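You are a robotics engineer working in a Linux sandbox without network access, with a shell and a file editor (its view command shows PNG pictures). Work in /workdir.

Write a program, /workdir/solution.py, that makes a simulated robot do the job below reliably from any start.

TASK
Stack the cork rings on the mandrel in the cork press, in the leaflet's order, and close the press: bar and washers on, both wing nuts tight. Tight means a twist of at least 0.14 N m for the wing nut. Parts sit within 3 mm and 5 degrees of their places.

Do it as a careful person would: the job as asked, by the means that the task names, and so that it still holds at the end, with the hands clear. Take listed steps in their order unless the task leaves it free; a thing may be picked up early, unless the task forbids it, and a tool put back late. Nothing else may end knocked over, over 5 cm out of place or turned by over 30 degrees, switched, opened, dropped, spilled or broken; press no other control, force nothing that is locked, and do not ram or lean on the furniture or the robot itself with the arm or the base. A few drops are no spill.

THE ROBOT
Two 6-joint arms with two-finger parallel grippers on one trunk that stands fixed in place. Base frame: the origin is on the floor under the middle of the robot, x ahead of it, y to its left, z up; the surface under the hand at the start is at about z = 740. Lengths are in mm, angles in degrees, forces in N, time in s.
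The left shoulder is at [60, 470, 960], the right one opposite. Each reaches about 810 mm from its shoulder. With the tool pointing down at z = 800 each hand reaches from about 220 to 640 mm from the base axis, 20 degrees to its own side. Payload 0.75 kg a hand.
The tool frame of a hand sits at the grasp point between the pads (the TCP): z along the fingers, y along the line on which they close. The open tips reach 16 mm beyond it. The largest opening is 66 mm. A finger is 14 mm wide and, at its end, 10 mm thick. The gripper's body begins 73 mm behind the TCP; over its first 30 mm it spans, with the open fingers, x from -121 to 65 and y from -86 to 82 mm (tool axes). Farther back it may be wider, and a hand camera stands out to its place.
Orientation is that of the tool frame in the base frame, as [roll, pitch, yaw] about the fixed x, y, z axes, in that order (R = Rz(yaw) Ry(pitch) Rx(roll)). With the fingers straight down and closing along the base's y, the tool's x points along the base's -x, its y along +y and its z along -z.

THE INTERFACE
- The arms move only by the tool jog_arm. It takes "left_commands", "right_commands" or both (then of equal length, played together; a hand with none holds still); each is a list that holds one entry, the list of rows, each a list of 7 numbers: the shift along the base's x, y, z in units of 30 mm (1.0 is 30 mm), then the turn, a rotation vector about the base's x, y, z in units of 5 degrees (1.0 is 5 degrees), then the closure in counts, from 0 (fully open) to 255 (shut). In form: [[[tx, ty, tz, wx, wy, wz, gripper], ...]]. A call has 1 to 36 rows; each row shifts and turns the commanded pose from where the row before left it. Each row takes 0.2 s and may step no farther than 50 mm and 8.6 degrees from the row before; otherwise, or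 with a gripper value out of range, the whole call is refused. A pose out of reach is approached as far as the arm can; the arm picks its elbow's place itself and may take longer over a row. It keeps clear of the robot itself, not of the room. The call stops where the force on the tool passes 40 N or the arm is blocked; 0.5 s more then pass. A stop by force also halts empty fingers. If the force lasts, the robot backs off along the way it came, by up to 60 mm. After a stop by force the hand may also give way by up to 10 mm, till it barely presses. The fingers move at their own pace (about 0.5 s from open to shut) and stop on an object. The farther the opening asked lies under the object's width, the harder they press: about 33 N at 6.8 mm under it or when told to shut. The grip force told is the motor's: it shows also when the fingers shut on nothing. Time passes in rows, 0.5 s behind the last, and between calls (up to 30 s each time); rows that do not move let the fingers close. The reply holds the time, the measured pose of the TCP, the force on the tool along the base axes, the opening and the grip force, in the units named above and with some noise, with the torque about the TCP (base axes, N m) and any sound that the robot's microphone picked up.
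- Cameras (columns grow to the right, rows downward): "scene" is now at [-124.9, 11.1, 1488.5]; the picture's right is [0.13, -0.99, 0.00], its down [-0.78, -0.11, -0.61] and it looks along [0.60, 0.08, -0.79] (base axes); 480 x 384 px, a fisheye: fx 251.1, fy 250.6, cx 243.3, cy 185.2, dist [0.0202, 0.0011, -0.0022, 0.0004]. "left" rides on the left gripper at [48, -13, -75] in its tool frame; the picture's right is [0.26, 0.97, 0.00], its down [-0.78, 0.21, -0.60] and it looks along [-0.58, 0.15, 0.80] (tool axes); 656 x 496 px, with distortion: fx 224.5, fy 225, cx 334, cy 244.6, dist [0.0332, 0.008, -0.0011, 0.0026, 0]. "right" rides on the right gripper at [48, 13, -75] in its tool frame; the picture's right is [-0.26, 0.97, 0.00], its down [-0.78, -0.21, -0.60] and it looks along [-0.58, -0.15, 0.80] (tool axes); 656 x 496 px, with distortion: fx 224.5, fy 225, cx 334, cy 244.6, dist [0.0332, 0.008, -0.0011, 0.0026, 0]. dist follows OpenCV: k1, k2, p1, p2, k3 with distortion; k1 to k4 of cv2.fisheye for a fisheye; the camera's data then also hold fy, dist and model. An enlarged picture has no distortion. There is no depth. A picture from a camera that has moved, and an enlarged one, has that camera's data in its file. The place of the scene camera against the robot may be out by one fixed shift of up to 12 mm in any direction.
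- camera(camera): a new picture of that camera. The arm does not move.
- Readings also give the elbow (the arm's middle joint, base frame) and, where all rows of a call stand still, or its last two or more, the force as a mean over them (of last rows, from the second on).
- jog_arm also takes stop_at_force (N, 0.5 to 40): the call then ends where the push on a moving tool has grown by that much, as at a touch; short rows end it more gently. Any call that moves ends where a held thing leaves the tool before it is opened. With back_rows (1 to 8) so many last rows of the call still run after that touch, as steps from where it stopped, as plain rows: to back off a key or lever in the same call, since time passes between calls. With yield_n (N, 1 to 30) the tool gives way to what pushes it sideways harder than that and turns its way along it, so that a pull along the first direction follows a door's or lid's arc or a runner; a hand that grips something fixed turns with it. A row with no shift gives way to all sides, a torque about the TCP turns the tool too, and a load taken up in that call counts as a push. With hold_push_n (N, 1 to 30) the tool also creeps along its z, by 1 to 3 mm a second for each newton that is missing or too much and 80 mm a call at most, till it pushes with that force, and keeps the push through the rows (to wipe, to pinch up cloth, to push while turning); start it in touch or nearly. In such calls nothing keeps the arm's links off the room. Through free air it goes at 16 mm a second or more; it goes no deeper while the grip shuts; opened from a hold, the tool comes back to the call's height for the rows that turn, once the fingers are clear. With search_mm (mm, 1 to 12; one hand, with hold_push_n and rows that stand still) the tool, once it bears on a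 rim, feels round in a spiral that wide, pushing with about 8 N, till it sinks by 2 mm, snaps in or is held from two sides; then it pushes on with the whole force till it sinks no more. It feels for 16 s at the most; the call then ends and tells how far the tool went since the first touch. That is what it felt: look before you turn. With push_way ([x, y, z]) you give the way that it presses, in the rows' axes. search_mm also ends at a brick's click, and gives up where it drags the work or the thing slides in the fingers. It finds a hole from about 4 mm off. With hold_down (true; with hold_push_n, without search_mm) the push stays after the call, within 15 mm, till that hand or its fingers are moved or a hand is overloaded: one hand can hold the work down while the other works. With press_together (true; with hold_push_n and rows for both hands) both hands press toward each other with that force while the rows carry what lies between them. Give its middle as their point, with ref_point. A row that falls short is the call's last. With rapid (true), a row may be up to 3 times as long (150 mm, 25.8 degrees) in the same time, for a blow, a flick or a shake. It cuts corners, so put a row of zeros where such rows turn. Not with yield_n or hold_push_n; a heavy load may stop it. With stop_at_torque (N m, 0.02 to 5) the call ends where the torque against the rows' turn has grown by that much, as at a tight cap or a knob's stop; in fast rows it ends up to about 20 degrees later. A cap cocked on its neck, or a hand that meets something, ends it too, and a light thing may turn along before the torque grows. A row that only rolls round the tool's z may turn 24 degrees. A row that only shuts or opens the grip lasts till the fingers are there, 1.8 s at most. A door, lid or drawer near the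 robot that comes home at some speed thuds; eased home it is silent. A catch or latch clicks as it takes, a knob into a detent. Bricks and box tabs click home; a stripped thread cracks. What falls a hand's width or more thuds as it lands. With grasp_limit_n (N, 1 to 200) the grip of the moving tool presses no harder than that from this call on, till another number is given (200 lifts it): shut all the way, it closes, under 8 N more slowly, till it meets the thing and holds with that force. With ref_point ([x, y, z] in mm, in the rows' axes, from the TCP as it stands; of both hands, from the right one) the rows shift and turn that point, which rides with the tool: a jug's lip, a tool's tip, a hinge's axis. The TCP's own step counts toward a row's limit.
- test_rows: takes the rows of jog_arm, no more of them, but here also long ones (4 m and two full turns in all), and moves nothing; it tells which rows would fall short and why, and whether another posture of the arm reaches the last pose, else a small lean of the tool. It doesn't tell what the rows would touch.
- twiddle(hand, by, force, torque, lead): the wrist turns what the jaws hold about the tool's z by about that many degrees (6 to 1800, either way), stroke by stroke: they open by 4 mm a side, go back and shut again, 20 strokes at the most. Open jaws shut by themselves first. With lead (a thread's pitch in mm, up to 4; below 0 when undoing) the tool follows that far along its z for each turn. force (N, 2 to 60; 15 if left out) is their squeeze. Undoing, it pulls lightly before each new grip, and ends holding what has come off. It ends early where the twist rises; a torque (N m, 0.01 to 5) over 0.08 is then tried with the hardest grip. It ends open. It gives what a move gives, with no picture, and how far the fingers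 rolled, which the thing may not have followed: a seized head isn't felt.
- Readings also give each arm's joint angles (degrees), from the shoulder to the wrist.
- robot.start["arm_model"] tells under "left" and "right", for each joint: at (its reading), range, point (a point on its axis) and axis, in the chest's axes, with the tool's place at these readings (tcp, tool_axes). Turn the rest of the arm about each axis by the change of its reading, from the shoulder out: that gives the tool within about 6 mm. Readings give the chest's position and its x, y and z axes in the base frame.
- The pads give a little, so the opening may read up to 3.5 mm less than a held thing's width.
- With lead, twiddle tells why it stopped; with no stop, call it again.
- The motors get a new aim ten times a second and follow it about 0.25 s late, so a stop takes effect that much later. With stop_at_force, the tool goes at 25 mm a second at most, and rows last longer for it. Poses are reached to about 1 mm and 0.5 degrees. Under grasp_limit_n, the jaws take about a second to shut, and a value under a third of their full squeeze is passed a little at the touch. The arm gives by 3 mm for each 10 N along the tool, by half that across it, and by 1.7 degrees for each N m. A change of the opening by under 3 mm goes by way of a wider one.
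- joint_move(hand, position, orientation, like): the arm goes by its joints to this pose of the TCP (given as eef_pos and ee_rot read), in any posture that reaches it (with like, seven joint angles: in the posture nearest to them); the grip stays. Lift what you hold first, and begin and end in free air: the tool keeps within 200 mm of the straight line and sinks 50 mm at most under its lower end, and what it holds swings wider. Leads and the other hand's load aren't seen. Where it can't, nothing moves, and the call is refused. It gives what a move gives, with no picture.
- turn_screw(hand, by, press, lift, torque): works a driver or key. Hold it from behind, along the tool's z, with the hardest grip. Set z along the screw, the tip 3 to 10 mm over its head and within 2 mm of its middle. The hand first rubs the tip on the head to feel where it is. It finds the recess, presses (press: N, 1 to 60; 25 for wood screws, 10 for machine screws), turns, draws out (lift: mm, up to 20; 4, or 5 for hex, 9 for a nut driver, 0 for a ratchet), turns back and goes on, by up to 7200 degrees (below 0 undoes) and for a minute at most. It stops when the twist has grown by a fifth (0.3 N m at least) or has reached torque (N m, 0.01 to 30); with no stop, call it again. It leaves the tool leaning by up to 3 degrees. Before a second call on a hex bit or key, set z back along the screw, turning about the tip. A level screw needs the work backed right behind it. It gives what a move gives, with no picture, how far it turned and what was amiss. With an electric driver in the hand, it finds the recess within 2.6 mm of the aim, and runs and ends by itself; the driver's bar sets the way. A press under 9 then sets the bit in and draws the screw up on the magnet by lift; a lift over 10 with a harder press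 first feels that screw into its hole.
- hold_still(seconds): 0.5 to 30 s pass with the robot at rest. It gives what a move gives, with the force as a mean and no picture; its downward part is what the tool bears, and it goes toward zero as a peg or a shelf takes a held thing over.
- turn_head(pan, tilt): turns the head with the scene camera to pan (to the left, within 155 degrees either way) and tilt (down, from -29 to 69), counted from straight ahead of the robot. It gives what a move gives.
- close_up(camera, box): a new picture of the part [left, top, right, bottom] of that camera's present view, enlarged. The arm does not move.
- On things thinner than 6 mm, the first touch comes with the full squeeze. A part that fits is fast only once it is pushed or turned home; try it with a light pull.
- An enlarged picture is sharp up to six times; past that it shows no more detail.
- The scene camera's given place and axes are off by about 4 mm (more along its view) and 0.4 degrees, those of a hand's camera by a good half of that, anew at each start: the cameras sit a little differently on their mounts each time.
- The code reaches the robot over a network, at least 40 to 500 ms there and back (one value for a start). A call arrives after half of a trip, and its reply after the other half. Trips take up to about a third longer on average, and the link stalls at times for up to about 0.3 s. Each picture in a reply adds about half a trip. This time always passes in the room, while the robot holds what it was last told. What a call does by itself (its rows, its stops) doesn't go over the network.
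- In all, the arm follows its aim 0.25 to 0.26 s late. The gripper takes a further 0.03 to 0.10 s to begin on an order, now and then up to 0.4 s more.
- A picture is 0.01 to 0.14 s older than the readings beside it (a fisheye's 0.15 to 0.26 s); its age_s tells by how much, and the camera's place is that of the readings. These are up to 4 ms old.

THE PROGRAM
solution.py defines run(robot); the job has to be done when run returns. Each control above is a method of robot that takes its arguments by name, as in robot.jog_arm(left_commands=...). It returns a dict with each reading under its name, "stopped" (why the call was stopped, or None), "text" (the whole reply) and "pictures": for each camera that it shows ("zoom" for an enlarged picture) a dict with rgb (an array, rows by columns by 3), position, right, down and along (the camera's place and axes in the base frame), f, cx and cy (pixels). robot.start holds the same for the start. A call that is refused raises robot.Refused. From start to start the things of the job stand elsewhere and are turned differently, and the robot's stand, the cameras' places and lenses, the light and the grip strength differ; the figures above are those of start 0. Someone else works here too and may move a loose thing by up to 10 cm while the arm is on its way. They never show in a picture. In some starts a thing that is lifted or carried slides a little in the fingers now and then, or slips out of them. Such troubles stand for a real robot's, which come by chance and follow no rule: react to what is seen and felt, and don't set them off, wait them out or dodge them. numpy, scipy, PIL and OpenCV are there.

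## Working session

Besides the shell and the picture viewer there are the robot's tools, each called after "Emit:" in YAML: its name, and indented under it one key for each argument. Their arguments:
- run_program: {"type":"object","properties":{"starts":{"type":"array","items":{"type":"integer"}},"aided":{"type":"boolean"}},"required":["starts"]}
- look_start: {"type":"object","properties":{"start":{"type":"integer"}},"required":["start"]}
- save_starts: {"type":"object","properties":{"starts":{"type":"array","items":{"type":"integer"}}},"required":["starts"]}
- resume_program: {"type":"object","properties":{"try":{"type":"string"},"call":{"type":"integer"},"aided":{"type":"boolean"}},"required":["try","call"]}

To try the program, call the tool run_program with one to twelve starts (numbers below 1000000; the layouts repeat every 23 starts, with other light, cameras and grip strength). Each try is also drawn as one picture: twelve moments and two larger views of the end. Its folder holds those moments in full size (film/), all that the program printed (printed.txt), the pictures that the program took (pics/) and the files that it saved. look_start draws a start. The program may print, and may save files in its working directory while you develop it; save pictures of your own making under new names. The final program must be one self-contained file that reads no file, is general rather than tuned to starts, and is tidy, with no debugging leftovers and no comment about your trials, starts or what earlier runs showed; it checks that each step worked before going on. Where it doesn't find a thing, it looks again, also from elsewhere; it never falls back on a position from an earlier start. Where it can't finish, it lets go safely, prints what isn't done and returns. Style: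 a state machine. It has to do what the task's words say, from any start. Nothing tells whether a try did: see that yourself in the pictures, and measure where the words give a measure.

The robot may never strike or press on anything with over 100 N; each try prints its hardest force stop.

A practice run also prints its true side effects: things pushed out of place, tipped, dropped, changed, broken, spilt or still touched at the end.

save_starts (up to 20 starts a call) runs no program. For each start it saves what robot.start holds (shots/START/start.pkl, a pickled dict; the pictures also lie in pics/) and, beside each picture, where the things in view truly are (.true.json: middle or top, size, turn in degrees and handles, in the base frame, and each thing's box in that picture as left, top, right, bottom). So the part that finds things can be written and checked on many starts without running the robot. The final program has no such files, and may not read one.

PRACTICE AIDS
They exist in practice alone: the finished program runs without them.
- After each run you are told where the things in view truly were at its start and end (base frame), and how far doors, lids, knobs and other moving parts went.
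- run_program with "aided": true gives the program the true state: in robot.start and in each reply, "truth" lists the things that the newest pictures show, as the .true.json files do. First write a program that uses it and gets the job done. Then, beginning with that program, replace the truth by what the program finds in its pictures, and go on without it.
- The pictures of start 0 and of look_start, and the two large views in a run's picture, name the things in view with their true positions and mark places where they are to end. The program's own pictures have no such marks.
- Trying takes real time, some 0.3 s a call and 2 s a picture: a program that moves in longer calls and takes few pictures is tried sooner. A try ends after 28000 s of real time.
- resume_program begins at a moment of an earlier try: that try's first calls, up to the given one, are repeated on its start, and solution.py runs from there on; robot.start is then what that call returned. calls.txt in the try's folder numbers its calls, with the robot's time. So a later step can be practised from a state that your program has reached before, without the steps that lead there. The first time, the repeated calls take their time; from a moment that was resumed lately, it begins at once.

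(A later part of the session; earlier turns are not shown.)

```bash
cd /workdir/dev; python3 - <<'E'
import numpy as np
np.set_printoptions(precision=2,suppress=True,linewidth=200)
for r in ('028_start1','028_start10','028_start2'):
    L=np.loadtxt(f'../runs/{r}/leads.txt'); L=L[(L[:,0]<(480 if r=='028_start1' else 610))&(L[:,2]==0)]
    for s in (1,-1):
        M=L[L[:,1]==s]; sag=M[:,27:33]-M[:,21:27]
        print(r,s,len(M),'sag',np.percentile(sag,1,axis=0),np.percentile(sag,99,axis=0),'miss',np.percentile(np.abs(M[:,9:15]-M[:,15:21]),99,axis=0),'bear',np.percentile(M[:,-1],[1,50,90,99]))
E
cat h5.py; cat c1.py; ls /tmp/world*.pkl | wc -l
```

```text
028_start1 1 140 sag [-0.6  -2.09 -1.72 -1.26 -3.69 -1.17] [0.91 0.49 1.76 1.28 1.01 1.47] miss [1.04 1.75 1.99 1.89 3.03 1.72] bear [-5.42 -0.53  3.28  4.15]
028_start1 -1 59 sag [-0.56 -3.14 -3.09 -3.02 -3.66 -1.76] [1.4  1.12 4.26 1.6  1.71 3.24] miss [1.66 2.17 3.76 2.77 3.36 3.06] bear [-5.37 -0.9   2.67  3.53]
028_start10 1 142 sag [ -1.72 -10.22  -2.15  -8.6  -13.87  -2.05] [ 1.34  3.82 21.74  1.67  1.53 12.81] miss [ 1.67  9.22 17.8   3.41  7.08  4.39] bear [-4.55 -0.45  2.6   3.33]
028_start10 -1 119 sag [-0.44 -3.7  -2.04 -2.89 -4.16 -1.54] [1.22 0.6  5.26 1.54 1.   3.09] miss [1.18 4.44 8.5  2.15 4.06 2.6 ] bear [-5.23 -0.86  2.47  3.29]
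028_start2 1 67 sag [-1.35 -1.91 -2.09 -1.37 -2.93 -1.89] [0.7  0.69 2.22 1.65 1.24 1.69] miss [1.63 2.27 3.59 2.54 3.17 2.5 ] bear [-4.66 -0.32  2.55  3.06]
028_start2 -1 29 sag [-0.41 -0.68 -3.37 -4.83 -1.72 -0.95] [1.75 0.67 1.35 1.11 1.99 4.74] miss [1.91 1.1  2.51 3.77 1.96 3.2 ] bear [-4.82 -0.54  2.66  3.23]
from lib import *
from multiprocessing import Pool
import lib
LAST={}
lib.log=lambda *a:LAST.update(c=a[2])
class FakeArm(Arm):
    def __init__(s,side):
        s.side=side; s.calibration=Calibration(side,np.eye(4)); s.load=None; s.opening=40; s.q=solve(side,frame([230, 440 * SIDES[side], 1090], pointing(0, 0)))
def mkb(s):
    W=[Thing(*x) for x in pickle.load(open(f'/tmp/world{s}.pkl','rb'))]
    return Bench(pickle.load(open(f'/tmp/outline{s}.pkl','rb')),[t for t in W if t.kind in FIXTURES],[t for t in W if t.kind not in FIXTURES])
def one(s):
    b=mkb(s); arms=[FakeArm(k) for k in SIDES]; out=f'{s} {b.press.place[:2].round()} '; t=time.process_time(); busy=None; n=0
    while len(b.placed)<18 and n<30:
        n+=1; m=b.next_move(arms,busy); c=LAST['c']
        if m is None:
            parts=[p for p in b.loose if p.kind==b.kind]
            out+=f' {b.kind[:2]}:'+('NOPART' if not parts else 'NOPICK' if b.servings(arms) else 'NOSEAT'); seat=b.seats()[0]; parts and b.forget(parts[0])
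        elif isinstance(m,Drag):
            out+=f' {b.kind[:2]}:DRAG{m.arm.side[0]}{m.shift[:2].round()}({c:.1f})'; b.forget(m.part); b.loose.append(rested(Thing(b.kind,frame(m.part.place+m.shift)),m.part.place+m.shift+UP,solids_of(b.fixtures))); continue
        else:
            g,seat=m,m.seat; busy=g.arm; b.forget(g.part)
            if c>3.5 or not seat.depth or b.kind not in RINGS: out+=f' {b.kind[:2]}:{busy.side[0]}{g.hold.tilt:.0f}'+(f'a{g.hold.aside}' if g.hold.aside else '')+('' if g.hold.firm else '*')+(f'({c:.1f})' if c>3 else '')
            if not seat.depth: out+='>R'; b.loose.append(Thing(b.kind,seat.pose)); continue
        b.placed.append(Thing(b.kind,seat.pose))
    return out+f' {time.process_time()-t:.0f}s'
if __name__=='__main__':
    with Pool(2) as p:
        for t in p.imap(one,[int(a) for a in sys.argv[1:]] or range(23)): print(t,flush=True)
from lib import *
from multiprocessing import Pool
cv2.setNumThreads(1)
WANT=['mandrel','bar']+['burl']*3+['plain']*6+['red']*2+['green']+['washer']*2+['nut']*2
def load(s):
    g=glob.glob(f'/workdir/runs/*_start{s}/survey.pkl')
    if g:
        d=pickle.load(open(sorted(g)[-1],'rb')); return make_plan([View.of(p) for p in d['tiles']]),d['truth']
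    d=pickle.load(open(f'/workdir/runs/005_start{s}/out.pkl','rb'))
    return make_plan([View.of(r['pictures']['zoom']) for r in d[2:11]]), d[1]['truth']
def name(k): return {'red':'trim','green':'trim'}.get(k,k)
def one(s):
    t=time.process_time(); plan,truth=load(s); z0=plan.eye[2]; S=Survey(plan); F=S.fixtures(); t1=time.process_time()-t; P=S.parts(F,WANT); t=time.process_time()-t
    E=[]
    for th in P:
        c=[x for x in truth if name(th.kind) in x['name'] and span(x['centre'],th.place)<30]
        if c: x=min(c,key=lambda x:span(x['centre'],th.place)); E.append((th,np.r_[th.place+(5.2*th.pose[:3,2] if th.kind=='nut' else 0)-x['centre'],th.tilt-x['tilt']]))
        else: E.append((th,None))
    G=[(th,e) for th,e in E if e is not None]; m=np.median([e for _,e in G],0); w=np.median([-(e-m)[0]/(th.place[1]-50) for th,e in G if abs(th.place[1]-50)>150])
    for th,e in G: e[0]+=w*(th.place[1]-50); e[1]-=w*(th.place[0]-480)
    m=np.median([e for _,e in G],0)
    txt=f'{s}: {t1:.0f}/{t:.0f}s dz{plan.eye[2]-z0:.1f} fix {np.round([f.score for f in F],2)} off {m[:3].round(1)} n={len(P)} '+' '.join(f'{k[0]}{min([p.score for p in P if p.kind==k],default=0):.2f}' for k in HEIGHT)
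    for th,e in E:
        if e is None:
            if th.kind!='nut' or th.score<.5: txt+=f' | ?{th.kind} {th.place.round()} {th.score:.2f}'
        elif np.abs(e[:3]-m[:3]).max()>3.5 or abs(e[3])>6: txt+=f' | {th.kind} {(e-m).round()} {th.score:.2f}'
    miss=list(WANT); [miss.remove(p.kind) for p in P]
    if miss: txt+=f' MISSING {miss} doubts {np.round(S.doubts[:3]).tolist()} '+str([(x['centre'],x['tilt']) for x in truth if not any(span(x['centre'],p.place)<20 for p in P)])
    im=overlay(plan,[np.concatenate([plan.outline(f.shape,f.pose)[1] for f in F[:3]]),np.concatenate([plan.outline(p.shape,p.pose)[1][::2] for p in P]),np.concatenate([plan.project(f.solids[0].corners) for f in F[3:]]+[np.zeros((1,2))])],(100,100,2500,1133),.7)
    cv2.imwrite(f'../pics/plan{s}.jpg',im[...,::-1]); pickle.dump([(x.kind,x.pose) for x in F+P],open(f'/tmp/world{s}.pkl','wb')); pickle.dump(S.outline,open(f'/tmp/outline{s}.pkl','wb'))
    return txt
if __name__=='__main__':
    L=[int(a) for a in sys.argv[1:]] or range(12)
    with Pool(2) as p:
        for t in p.imap(one,L): print(t)
23
```

```bash
cd /workdir; ls; wc -l src/*; cat dev/mk.sh; cat src/a_*.py src/b_*.py src/c_*.py
```

```text
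__pycache__
dev
pics
runs
shots
solution.py
src
start0
   135 src/a_geometry.py
   181 src/b_shapes.py
   205 src/c_view.py
   351 src/d_survey.py
   185 src/e_kinematics.py
   316 src/f_arm.py
   419 src/g_plan.py
   155 src/h_hand.py
   437 src/i_job.py
  2384 total
#!/bin/bash
# usage: mk.sh main.py
cat /workdir/src/[a-y]_*.py "$@" > /workdir/solution.py; python3 -m py_compile /workdir/solution.py && wc -l /workdir/solution.py
import math
from collections import Counter
from dataclasses import dataclass, replace
from enum import Enum, auto
from functools import cache, cached_property
from itertools import product
from operator import itemgetter

import cv2
import numpy as np
from scipy.spatial import ConvexHull, KDTree
from scipy.spatial.transform import Rotation

# ---------------------------------------------------------------------------------------------
# Geometry. Lengths are in mm, angles in degrees; a pose is a 4 x 4 matrix.
# ---------------------------------------------------------------------------------------------

UP = np.array([0.0, 0.0, 1.0])


def unit(v):
    return v / (np.linalg.norm(v, axis=-1, keepdims=True) + 1e-12)


def rot(vector):
    """The rotation matrix of a rotation vector."""
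    return cv2.Rodrigues(np.radians(np.asarray(vector, float)))[0]


def rotvec(matrix):
    return Rotation.from_matrix(matrix).as_rotvec(degrees=True)


def rot_y(angle):
    c, s = math.cos(math.radians(angle)), math.sin(math.radians(angle))
    return np.array([[c, 0, s], [0, 1, 0], [-s, 0, c]])


def rot_z(angle):
    c, s = math.cos(math.radians(angle)), math.sin(math.radians(angle))
    return np.array([[c, -s, 0], [s, c, 0], [0, 0, 1]])


def swing(a, b):
    """The smallest rotation that turns direction a into direction b."""
    return rot(unit(np.cross(a, b) + [1e-9, 0, 0]) * angle_between(a, b))


def angle_between(a, b):
    return math.degrees(math.acos(max(-1, min(1, np.dot(a, b) / math.sqrt(np.dot(a, a) * np.dot(b, b))))))


def heading(v):
    return math.degrees(math.atan2(v[1], v[0]))


def wrap(angle, period=360):
    return (angle + period / 2) % period - period / 2


def frame(origin=(0, 0, 0), axes=None):
    pose = np.eye(4)
    pose[:3, 3] = origin
    if axes is not None:
        pose[:3, :3] = axes
    return pose


def inverse(pose):
    return frame(-pose[:3, 3] @ pose[:3, :3], pose[:3, :3].T)


def apply(pose, points):
    return np.asarray(points, float) @ pose[:3, :3].T + pose[:3, 3]


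def shifted(pose, shift):
    return frame(pose[:3, 3] + shift, pose[:3, :3])


def nudged(pose, x):
    """The pose shifted by x[:3] and turned about its own origin by x[3:6]."""
    return frame(pose[:3, 3] + x[:3], rot(x[3:6]) @ pose[:3, :3])


def difference(pose, base):
    """The nudge that takes base to pose."""
    return np.r_[pose[:3, 3] - base[:3, 3], rotvec(pose[:3, :3] @ base[:3, :3].T)]


def span(a, b):
    """The level distance between two points."""
    return float(np.hypot(a[0] - b[0], a[1] - b[1]))


def jacobian(function, x, steps):
    base = function(x)
    columns = [(function(x + step * e) - base) / step for e, step in zip(np.eye(len(x)), steps)]
    return base, np.stack(columns, -1)


class Solid:
    """A convex body, held as its corners and its outward face planes."""

    def __init__(self, corners, planes=None):
        self.corners = np.asarray(corners, float)
        if planes is None:
            planes = np.unique(ConvexHull(self.corners).equations.round(6), axis=0)
        self.planes = planes
        self.low, self.high = self.corners.min(0), self.corners.max(0)
        self.middle = (self.low + self.high) / 2
        self.radius = np.linalg.norm(self.corners - self.middle, axis=1).max()

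    def at(self, pose):
        normals = self.planes[:, :3] @ pose[:3, :3].T
        return Solid(apply(pose, self.corners), np.c_[normals, self.planes[:, 3] - normals @ pose[:3, 3]])

    def gap(self, other):
        """A lower bound of the distance to another solid; below zero where they overlap."""
        return max((b.corners @ a.planes[:, :3].T + a.planes[:, 3]).min(0).max()
                   for a, b in ((self, other), (other, self)))

    def holds(self, point):
        return (self.planes[:, :3] @ point + self.planes[:, 3]).max() < 0

    def hides(self, eye, points, skin=0.25):
        """Which points lie behind or inside this solid, seen from the eye."""
        height = self.planes[:, :3] @ eye + self.planes[:, 3] + skin
        rate = (points - eye) @ self.planes[:, :3].T + 1e-12
        crossing = -height / rate
        enter = np.where(rate < 0, crossing, 0).max(1)
        leave = np.where(rate > 0, crossing, 1).min(1)
        return np.maximum(enter, 0) < np.minimum(leave, 1)


# ---------------------------------------------------------------------------------------------
# The shapes of the things: solids to keep clear of, and edges to find in pictures.
# ---------------------------------------------------------------------------------------------

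def segment(a, b, step):
    """Edge samples (point, tangent) along a straight line."""
    a, b = np.asarray(a, float), np.asarray(b, float)
    count = max(1, round(np.linalg.norm(b - a) / step))
    share = (np.arange(count) + 0.5) / count
    return np.stack([a + share[:, None] * (b - a), np.tile(unit(b - a), (count, 1))], 1)


def circle(radius, centre, count):
    """Edge samples (point, tangent) round a level circle."""
    angles = 2 * np.pi * np.arange(count) / count
    c, s = np.cos(angles), np.sin(angles)
    return np.stack([radius * np.c_[c, s, 0 * c] + centre, np.c_[-s, c, 0 * c]], 1)


class Shape:
    """Boxes, upright cylinders and holes in a thing's own frame."""

    def __init__(self, step):
        self.step, self.solids, self.rods, self.bevels = step, [], [], []
        self.lines = np.zeros((0, 2, 3))

    def draw(self, *samples):
        self.lines = np.concatenate([self.lines, *samples])
        return self

    def prism(self, lower, upper, drawn=True):
        self.solids.append(Solid(np.r_[lower, upper]))
        for i in range(len(lower) if drawn else 0):
            self.draw(*(segment(a, b, self.step) for a, b in
                        ((lower[i - 1], lower[i]), (upper[i - 1], upper[i]), (lower[i], upper[i]))))
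        return self

    def box(self, xs, ys, zs, drawn=True):
        outline = [(xs[0], ys[0]), (xs[1], ys[0]), (xs[1], ys[1]), (xs[0], ys[1])]
        return self.prism(*(np.array([(x, y, z) for x, y in outline], float) for z in zs), drawn)

    def round(self, radius, centre):
        return circle(radius, centre, max(24, round(6.3 * radius / min(self.step, 2))))

    def rim(self, radius, z, x=0, y=0):
        return self.draw(self.round(radius, [x, y, z]))

    def cylinder(self, radius, zs, x=0, y=0, bevels=(0, 0)):
        """An upright cylinder, its ends bevelled by so much; an end whose bevel is None isn't drawn."""
        foot, ends = np.array([x, y, 0.0]), []
        for z, bevel, side in zip(zs, bevels, (-1, 1)):
            ends.append(z - side * (bevel or 0))
            if bevel == 0:
                self.rim(radius, z, x, y)
            elif bevel:
                self.bevels.append((self.round(radius, foot + ends[-1] * UP), bevel, side))
        self.solids.append(Solid(np.concatenate([circle(radius, foot + z * UP, 16)[:, 0] for z in ends])))
        self.rods.append((foot, radius, ends))
        return self

    def edges(self, eye):
        """All edge samples, with the cylinders' flanks and bevels as an eye in the shape's frame sees them."""
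        edges = [self.lines]
        for foot, radius, zs in self.rods:
            distance = span(eye, foot)
            if distance > 1.2 * radius and zs[1] - zs[0] > 2 * self.step:
                for side in (-1, 1):
                    turn = heading(eye - foot) + side * np.degrees(np.arccos(radius / distance))
                    point = foot + rot_z(turn)[:, 0] * radius
                    edges.append(segment(point + zs[0] * UP, point + zs[1] * UP, self.step))
        for outer, bevel, side in self.bevels:
            outward, toward = outer[:, 1, [1, 0, 2]] * [1, -1, 0], eye - outer[:, 0]
            flank, end = (outward * toward).sum(1), side * toward[:, 2]
            inner = np.stack([outer[:, 0] + bevel * (side * UP - outward), outer[:, 1]], 1)
            edges += [outer[((flank > 0) != (flank + end > 0)) | (flank > 0) & (end > 0)],
                      inner[(flank + end > 0) != (end > 0)]]
        return np.concatenate(edges)


TABLE = 740.0
BLOCK_TOP, STUD_TOP, STUD_Y = 30.0, 186.0, 58.0   # in the press's frame, which lies on the table
ROD, HOLE_DEPTH = 3.16, 26.0                      # the mandrel's radius, and how deep it stands in the press
STAND = np.array([66.8, -70.5, 8.0])              # the mandrel's foot in the parts board's frame
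HEIGHT = {"burl": 12.7, "plain": 12.7, "red": 6.35, "green": 6.35,
          "washer": 2.0, "nut": 9.0, "bar": 14.0, "mandrel": 176.0}
RINGS = ("burl", "plain", "red", "green")
FIXTURES = ("press", "ring board", "parts board", "leaflet")


def disc_shape(radius, height, bore, bevel):
    shape = Shape(1.5).cylinder(radius, (-height / 2, height / 2), bevels=(bevel, bevel))
    return shape.rim(bore, height / 2).rim(bore, -height / 2)


def nut_shape():
    shape = disc_shape(7.4, HEIGHT["nut"], 4.92, 0.49)
    wing = [(7.0, -2.65), (14.77, 1.9), (18.49, 9.44), (16.46, 14.28), (12.35, 14.28), (7.0, 4.66)]
    crest = [(12.42, -1.06), (16.4, -1.06), (16.4, 1.06), (12.42, 1.06)]
    for side in (-1, 1):
        faces = [np.array([(side * r, y, z) for r, z in wing]) for y in (-1.7, 1.7)]
        top = np.array([(side * r, y, 14.5) for r, y in crest])
        shape.prism(*faces, drawn=False).draw(*(segment(top[k - 1], top[k], 0.9) for k in range(4)))
        shape.draw(*(segment(face[k], face[k + 1], 1.3) for face in faces for k in (0, 1, 2, 4)))
    return shape


def bar_shape():
    shape = Shape(3).box((-15, 15), (-78, 78), (-6.8, 6.8))
    for y in (-STUD_Y, 0, STUD_Y):
        shape.rim(4.65, 6.8, 0, y).rim(4.65, -6.8, 0, y)
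    return shape


def press_shape():
    shape = Shape(4).box((-38, 38), (-105, 105), (0.5, 4)).box((-30, 30), (-80, 80), (4, BLOCK_TOP))
    for side in (-1, 1):
        shape.cylinder(3.9, (BLOCK_TOP, STUD_TOP), 0, side * STUD_Y, (0, 0.9))
        shape.rim(3.45, 4.7, 24, side * 93).rim(3.45, 4.7, -24, side * 93)
    return shape.rim(3.8, BLOCK_TOP)


def ring_board_shape():
    shape = Shape(4).box((-97.5, 97.5), (-120, 120), (0, 8))
    for x in (-66, 0, 66):
        for y in (-90, -30, 30, 90):
            shape.cylinder(8.6, (8, 13.3), x, y).box((x - 2, x + 2), (y - 2, y + 2), (13, 17), drawn=False)
    return shape


def parts_board_shape():
    shape = Shape(4).box((-97.5, 97.5), (-105, 105), (0, 8)).cylinder(12.9, (8, 35), *STAND[:2])
    for y in (55, -15.2):
        shape.box((0.8, 46.8), (y - 3.9, y + 3.9), (8, 15.2))
    for y in (75, 30):
        shape.cylinder(6.6, (8, 15.1), -54.7, y).box((-57, -52.5), (y - 2, y + 2), (15, 19), drawn=False)
    return shape


def leaflet_shape():
    side = [(0, 0), (0, 8), (160, 255), (200, 255), (200, 0)]
    return Shape(10).prism(*(np.array([(x, y, z) for x, z in side], float) for y in (-215, 215)), drawn=False)


SHAPES = {**{kind: disc_shape(15.55, HEIGHT[kind], 4.35, 0.5) for kind in RINGS},
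          "washer": disc_shape(11.7, HEIGHT["washer"], 4.6, 0.22), "nut": nut_shape(), "bar": bar_shape(),
          "mandrel": Shape(2.5).cylinder(ROD, (-88, 88), bevels=(1.2, 1.2)),
          "stand": Shape(2).cylinder(ROD, (-61, 88), bevels=(None, 1.2)).cylinder(13.05, (-88, -61)),
          "hole": Shape(0.5).rim(3.8, 0),
          "rod top": Shape(1.5).cylinder(ROD, (-25, 0), bevels=(None, 1.2)),
          "stud top": Shape(1.0).cylinder(3.9, (-8, 0), bevels=(None, 0.9)),
          "press": press_shape(), "ring board": ring_board_shape(),
          "parts board": parts_board_shape(), "leaflet": leaflet_shape()}


@dataclass(frozen=True, eq=False)
class Thing:
    kind: str
    pose: np.ndarray
    score: float = 1.0

    @property
    def shape(self):
        return SHAPES[self.kind]

    @property
    def place(self):
        return self.pose[:3, 3]

    @property
    def tilt(self):
        return angle_between(self.pose[:3, 2], UP)

    @cached_property
    def solids(self):
        return [solid.at(self.pose) for solid in self.shape.solids]


def solids_of(things, but=None):
    return [solid for thing in things if thing is not but for solid in thing.solids]


# ---------------------------------------------------------------------------------------------
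# Pictures, and fitting shapes to their edges.
# ---------------------------------------------------------------------------------------------

class View:
    """A picture with its camera's pose (x right, y down, z along) and lens."""

    def __init__(self, rgb, pose, focal, centre, distortion=None, fisheye=False):
        self.rgb, self.pose = rgb, pose
        self.focal, self.centre = np.asarray(focal, float), np.asarray(centre, float)
        self.distortion, self.fisheye = distortion, fisheye
        self.blinds = []

    @classmethod
    def of(cls, picture):
        u, _, v = np.linalg.svd(np.array([picture["right"], picture["down"], picture["along"]]).T)
        return cls(np.ascontiguousarray(picture["rgb"], np.uint8), frame(picture["position"], u @ v),
                   (picture["f"], picture.get("fy", picture["f"])), (picture["cx"], picture["cy"]),
                   picture.get("dist"), picture.get("model") == "fisheye")

    @property
    def eye(self):
        return self.pose[:3, 3]

    def pixel(self, local):
        """The pixels of points given in the camera's frame."""
        xy = np.clip(local[..., :2] / np.maximum(local[..., 2:], 1e-3), -30, 30)
        if self.distortion is not None:
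            k, r2 = self.distortion, (xy * xy).sum(-1, keepdims=True)
            if self.fisheye:
                r = np.sqrt(r2) + 1e-9
                t = np.arctan(r)
                xy = xy / r * t * np.polyval([k[3], k[2], k[1], k[0], 1], t * t)
            else:
                r2, a, b = np.minimum(r2, 4), xy[..., :1], xy[..., 1:]
                xy = xy * (1 + k[0] * r2 + k[1] * r2 ** 2) + (r2 < 4) * np.concatenate(
                    [2 * k[2] * a * b + k[3] * (r2 + 2 * a * a), k[2] * (r2 + 2 * b * b) + 2 * k[3] * a * b], -1)
        return xy * self.focal + self.centre

    def project(self, points):
        return self.pixel((np.asarray(points, float) - self.eye) @ self.pose[:3, :3])

    def ray(self, pixels):
        pixels = np.asarray(pixels, float)
        local = np.concatenate([(pixels - self.centre) / self.focal, np.ones_like(pixels[..., :1])], -1)
        for _ in range(0 if self.distortion is None else 25):
            local[..., :2] += 0.7 * (pixels - self.pixel(local)) / self.focal
        return unit(local) @ self.pose[:3, :3].T

    def hit(self, pixels, z):
        """Where the rays of these pixels meet the level z."""
        ray = self.ray(pixels)
        return self.eye + ray * (z - self.eye[2]) / ray[..., 2:]

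    def scale(self, point):
        """Pixels to a millimetre at that point."""
        return self.focal[0] / max((point - self.eye) @ self.pose[:3, 2], 10)

    def margin(self, pixels):
        rows, columns = self.rgb.shape[:2]
        return np.minimum(pixels, np.array([columns - 1, rows - 1]) - pixels).min(-1)

    def shows(self, point, radius, solids):
        """Whether the picture holds the table round that point, with nothing standing in front of it."""
        around = point + circle(radius, 0 * UP, 8)[:, 0]
        return (self.margin(self.project(around)).min() > 0 and np.linalg.norm(point - self.eye) < 380
                and not any(solid.hides(self.eye, around).any() for solid in self.blinds)
                and not any(solid.hides(self.eye, point[None])[0] and not solid.holds(point) for solid in solids))

    @staticmethod
    def sample(image, pixels):
        grid = np.atleast_2d(pixels).astype(np.float32).reshape(-1, np.atleast_2d(pixels).shape[-2], 2)
        values = cv2.remap(image, grid, None, cv2.INTER_LINEAR, borderMode=cv2.BORDER_REPLICATE)
        return values.reshape(np.shape(pixels)[:-1] + image.shape[2:])

    @cached_property
    def tone(self):
        tone = cv2.LUT(self.rgb, np.log(np.arange(256, dtype=np.float32) + 25))
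        return cv2.GaussianBlur(tone, (0, 0), 0.7, dst=tone)

    @cached_property
    def grain(self):
        """The edges' strength and direction, as a vector at twice their normal's angle."""
        grain = np.zeros((*self.rgb.shape[:2], 2), np.float32)
        for top in range(0, len(grain), 128):
            start = max(top - 1, 0)
            gx, gy = (cv2.Sobel(self.tone[start:top + 129], cv2.CV_32F, k, 1 - k, scale=1 / 8)[top - start:][:128]
                      for k in (1, 0))
            xx, xy, yy = (np.einsum("ijk,ijk->ij", a, b) / 3 for a, b in ((gx, gx), (gx, gy), (gy, gy)))
            grain[top:top + 128] = np.dstack([xx - yy, 2 * xy]) / (xx + yy + 0.02 * np.sqrt(xx + yy) + 1e-9)[..., None]
        return grain

    def outline(self, shape, pose, solids=(), border=2):
        """The shape's edge samples in sight: own points, pixels and normals in the picture."""
        eye = apply(inverse(pose), self.eye)
        edges = shape.edges(eye)
        points = apply(pose, edges[:, 0])
        pixels = self.project(points)
        keep = np.flatnonzero(self.margin(pixels) > border)
        for solid in shape.solids:
            keep = keep[~solid.hides(eye, edges[keep, 0])]
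        if len(keep):
            middle = points[keep].mean(0)
            toward, reach = unit(middle - self.eye), np.linalg.norm(points[keep] - middle, axis=1).max()
            for solid in (*solids, *self.blinds):
                if np.linalg.norm(np.cross(solid.middle - self.eye, toward)) < solid.radius + reach:
                    keep = keep[~solid.hides(self.eye, points[keep])]
        tangents = unit(self.project(apply(pose, edges[keep, 0] + 0.1 * edges[keep, 1])) - pixels[keep])
        return edges[keep, 0], pixels[keep], tangents[:, ::-1] * [-1, 1]

    def nearest_edges(self, pixels, normals, width):
        """For each sample, the offset of the best edge along its normal, and that edge's worth."""
        offsets = np.arange(-np.ceil(width) - 1, np.ceil(width) + 1.01, 0.5)
        line = pixels[:, None] + offsets[None, :, None] * normals[:, None]
        along = (normals[:, ::-1] * [1, -1])[:, None]
        profile = sum(self.sample(self.tone, line + k * along) for k in (-1.5, 0, 1.5)) / 3
        slope = np.sqrt(((profile[:, 2:] - profile[:, :-2]) ** 2).mean(2))
        left, here, right = slope[:, :-2], slope[:, 1:-1], slope[:, 2:]
        offsets = offsets[2:-2]
        merit = (here >= right) * (here > left) * here / (here + 0.03) * np.exp(-0.7 * (offsets / width) ** 2)
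        best = np.arange(len(pixels)), merit.argmax(1)
        bend = np.minimum(left[best] - 2 * here[best] + right[best], -1e-9)
        shift = np.clip(0.25 * (left[best] - right[best]) / bend, -0.3, 0.3)
        return offsets[best[1]] + shift, (merit[best] > 0) * here[best] ** 2 / (here[best] ** 2 + 0.012 ** 2)

    def votes(self, pixels, normals, reach):
        """How well an outline matches the picture's edges at each shift of up to reach pixels."""
        size = 2 * reach + 1
        low = np.round(pixels.min(0)).astype(int) - reach
        high = np.round(pixels.max(0)).astype(int) + reach + 1
        patch = cv2.warpAffine(self.grain, np.float32([[1, 0, -low[0]], [0, 1, -low[1]]]),
                               tuple(map(int, high - low)), flags=cv2.INTER_NEAREST)
        even, odd = cv2.split(patch)
        total = np.zeros((size, size), np.float32)
        for (u, v), (a, b) in zip(np.round(pixels).astype(int) - low - reach, normals):
            window = np.s_[v:v + size, u:u + size]
            total += cv2.max(cv2.addWeighted(even[window], a * a - b * b, odd[window], 2 * a * b, 0), 0)
        return total / len(pixels)


def slide(view, shape, pose, reach, solids=()):
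    """Search across the line of sight, by up to reach mm, for the best match: (score, pose)."""
    centre = pose[:3, 3]
    reach = int(min(reach * view.scale(centre), 250)) + 1
    _, pixels, normals = view.outline(shape, pose, solids, border=-reach / 2)
    if len(pixels) < 12:
        return 0.0, pose
    stride = len(pixels) // 150 + 1
    votes = view.votes(pixels[::stride], normals[::stride], reach)
    _, score, _, peak = cv2.minMaxLoc(cv2.GaussianBlur(votes, (0, 0), 0.8))
    ray = view.ray(view.project(centre) + peak - reach)
    return score, frame(view.eye + ray * np.linalg.norm(centre - view.eye), pose[:3, :3])


def distinctness(pixels, normals, spacing):
    """For each edge sample, one over the number of samples that fall on the same bit of edge."""
    a, b = KDTree(pixels).query_pairs(max(0.4 * spacing, 1.5), output_type="ndarray").T
    same = np.abs(((pixels[a] - pixels[b]) * normals[a]).sum(1)) < 2
    return 1 / (1 + np.bincount(np.r_[a[same], b[same]], minlength=len(pixels)))


@dataclass
class Fit:
    x: np.ndarray            # the parameters found
    score: float             # the share of the edge samples that lie on an edge
    count: int               # the number of samples in sight
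    evidence: float          # grows with the length of distinct edges explained
    information: np.ndarray  # the inverse covariance that the picture alone gives


def snap(items, place, sigma, widths=(5, 3, 2, 1.5), solids=()):
    """Fit parameters x, of prior spread sigma, so that each (view, shape) at place(x) meets its edges."""
    sigma = np.maximum(np.asarray(sigma, float), 1e-4)
    x = np.zeros(len(sigma))
    for width in widths:
        seen = [view.outline(shape, pose, solids) for (view, shape), pose in zip(items, place(x))]
        live = [k for k, (points, _, _) in enumerate(seen) if len(points)]
        if sum(len(seen[k][0]) for k in live) < 10:
            return Fit(x, 0.0, 0, 0.0, np.zeros((len(x), len(x))))
        offset, worth = map(np.concatenate, zip(*(items[k][0].nearest_edges(*seen[k][1:], width) for k in live)))

        def travel(y):
            poses = place(y)
            return np.concatenate([((items[k][0].project(apply(poses[k], seen[k][0])) - seen[k][1])
                                    * seen[k][2]).sum(1) for k in live])

        slope = jacobian(travel, x, np.full(len(x), 0.01))[1]
        start, miss = x, offset
        for strictness in (0.7, 0.5, 0.4, 0.3, 0.3):
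            weight = worth / (1 + (miss / (width * strictness)) ** 2) ** 2 / 0.5 ** 2
            information = slope.T @ (slope * weight[:, None])
            x = x + np.linalg.solve(information + np.diag(sigma ** -2), slope.T @ (weight * miss) - x / sigma ** 2)
            miss = offset - slope @ (x - start)
    met = worth * np.exp(-(miss / 0.8) ** 2)
    share = np.concatenate([distinctness(*seen[k][1:], items[k][1].step * items[k][0].scale(place(x)[k][:3, 3]))
                            for k in live])
    return Fit(x, met @ share / share.sum(), len(miss), (met - 0.25) @ share, information)


def fit_pose(views, shape, pose, sigma, widths=(5, 3, 2, 1.5), solids=()):
    """Refine one thing's pose in these views: (fit, pose)."""
    fit = snap([(view, shape) for view in views], lambda x: [nudged(pose, x)] * len(views), sigma, widths, solids)
    return fit, nudged(pose, fit.x)
```

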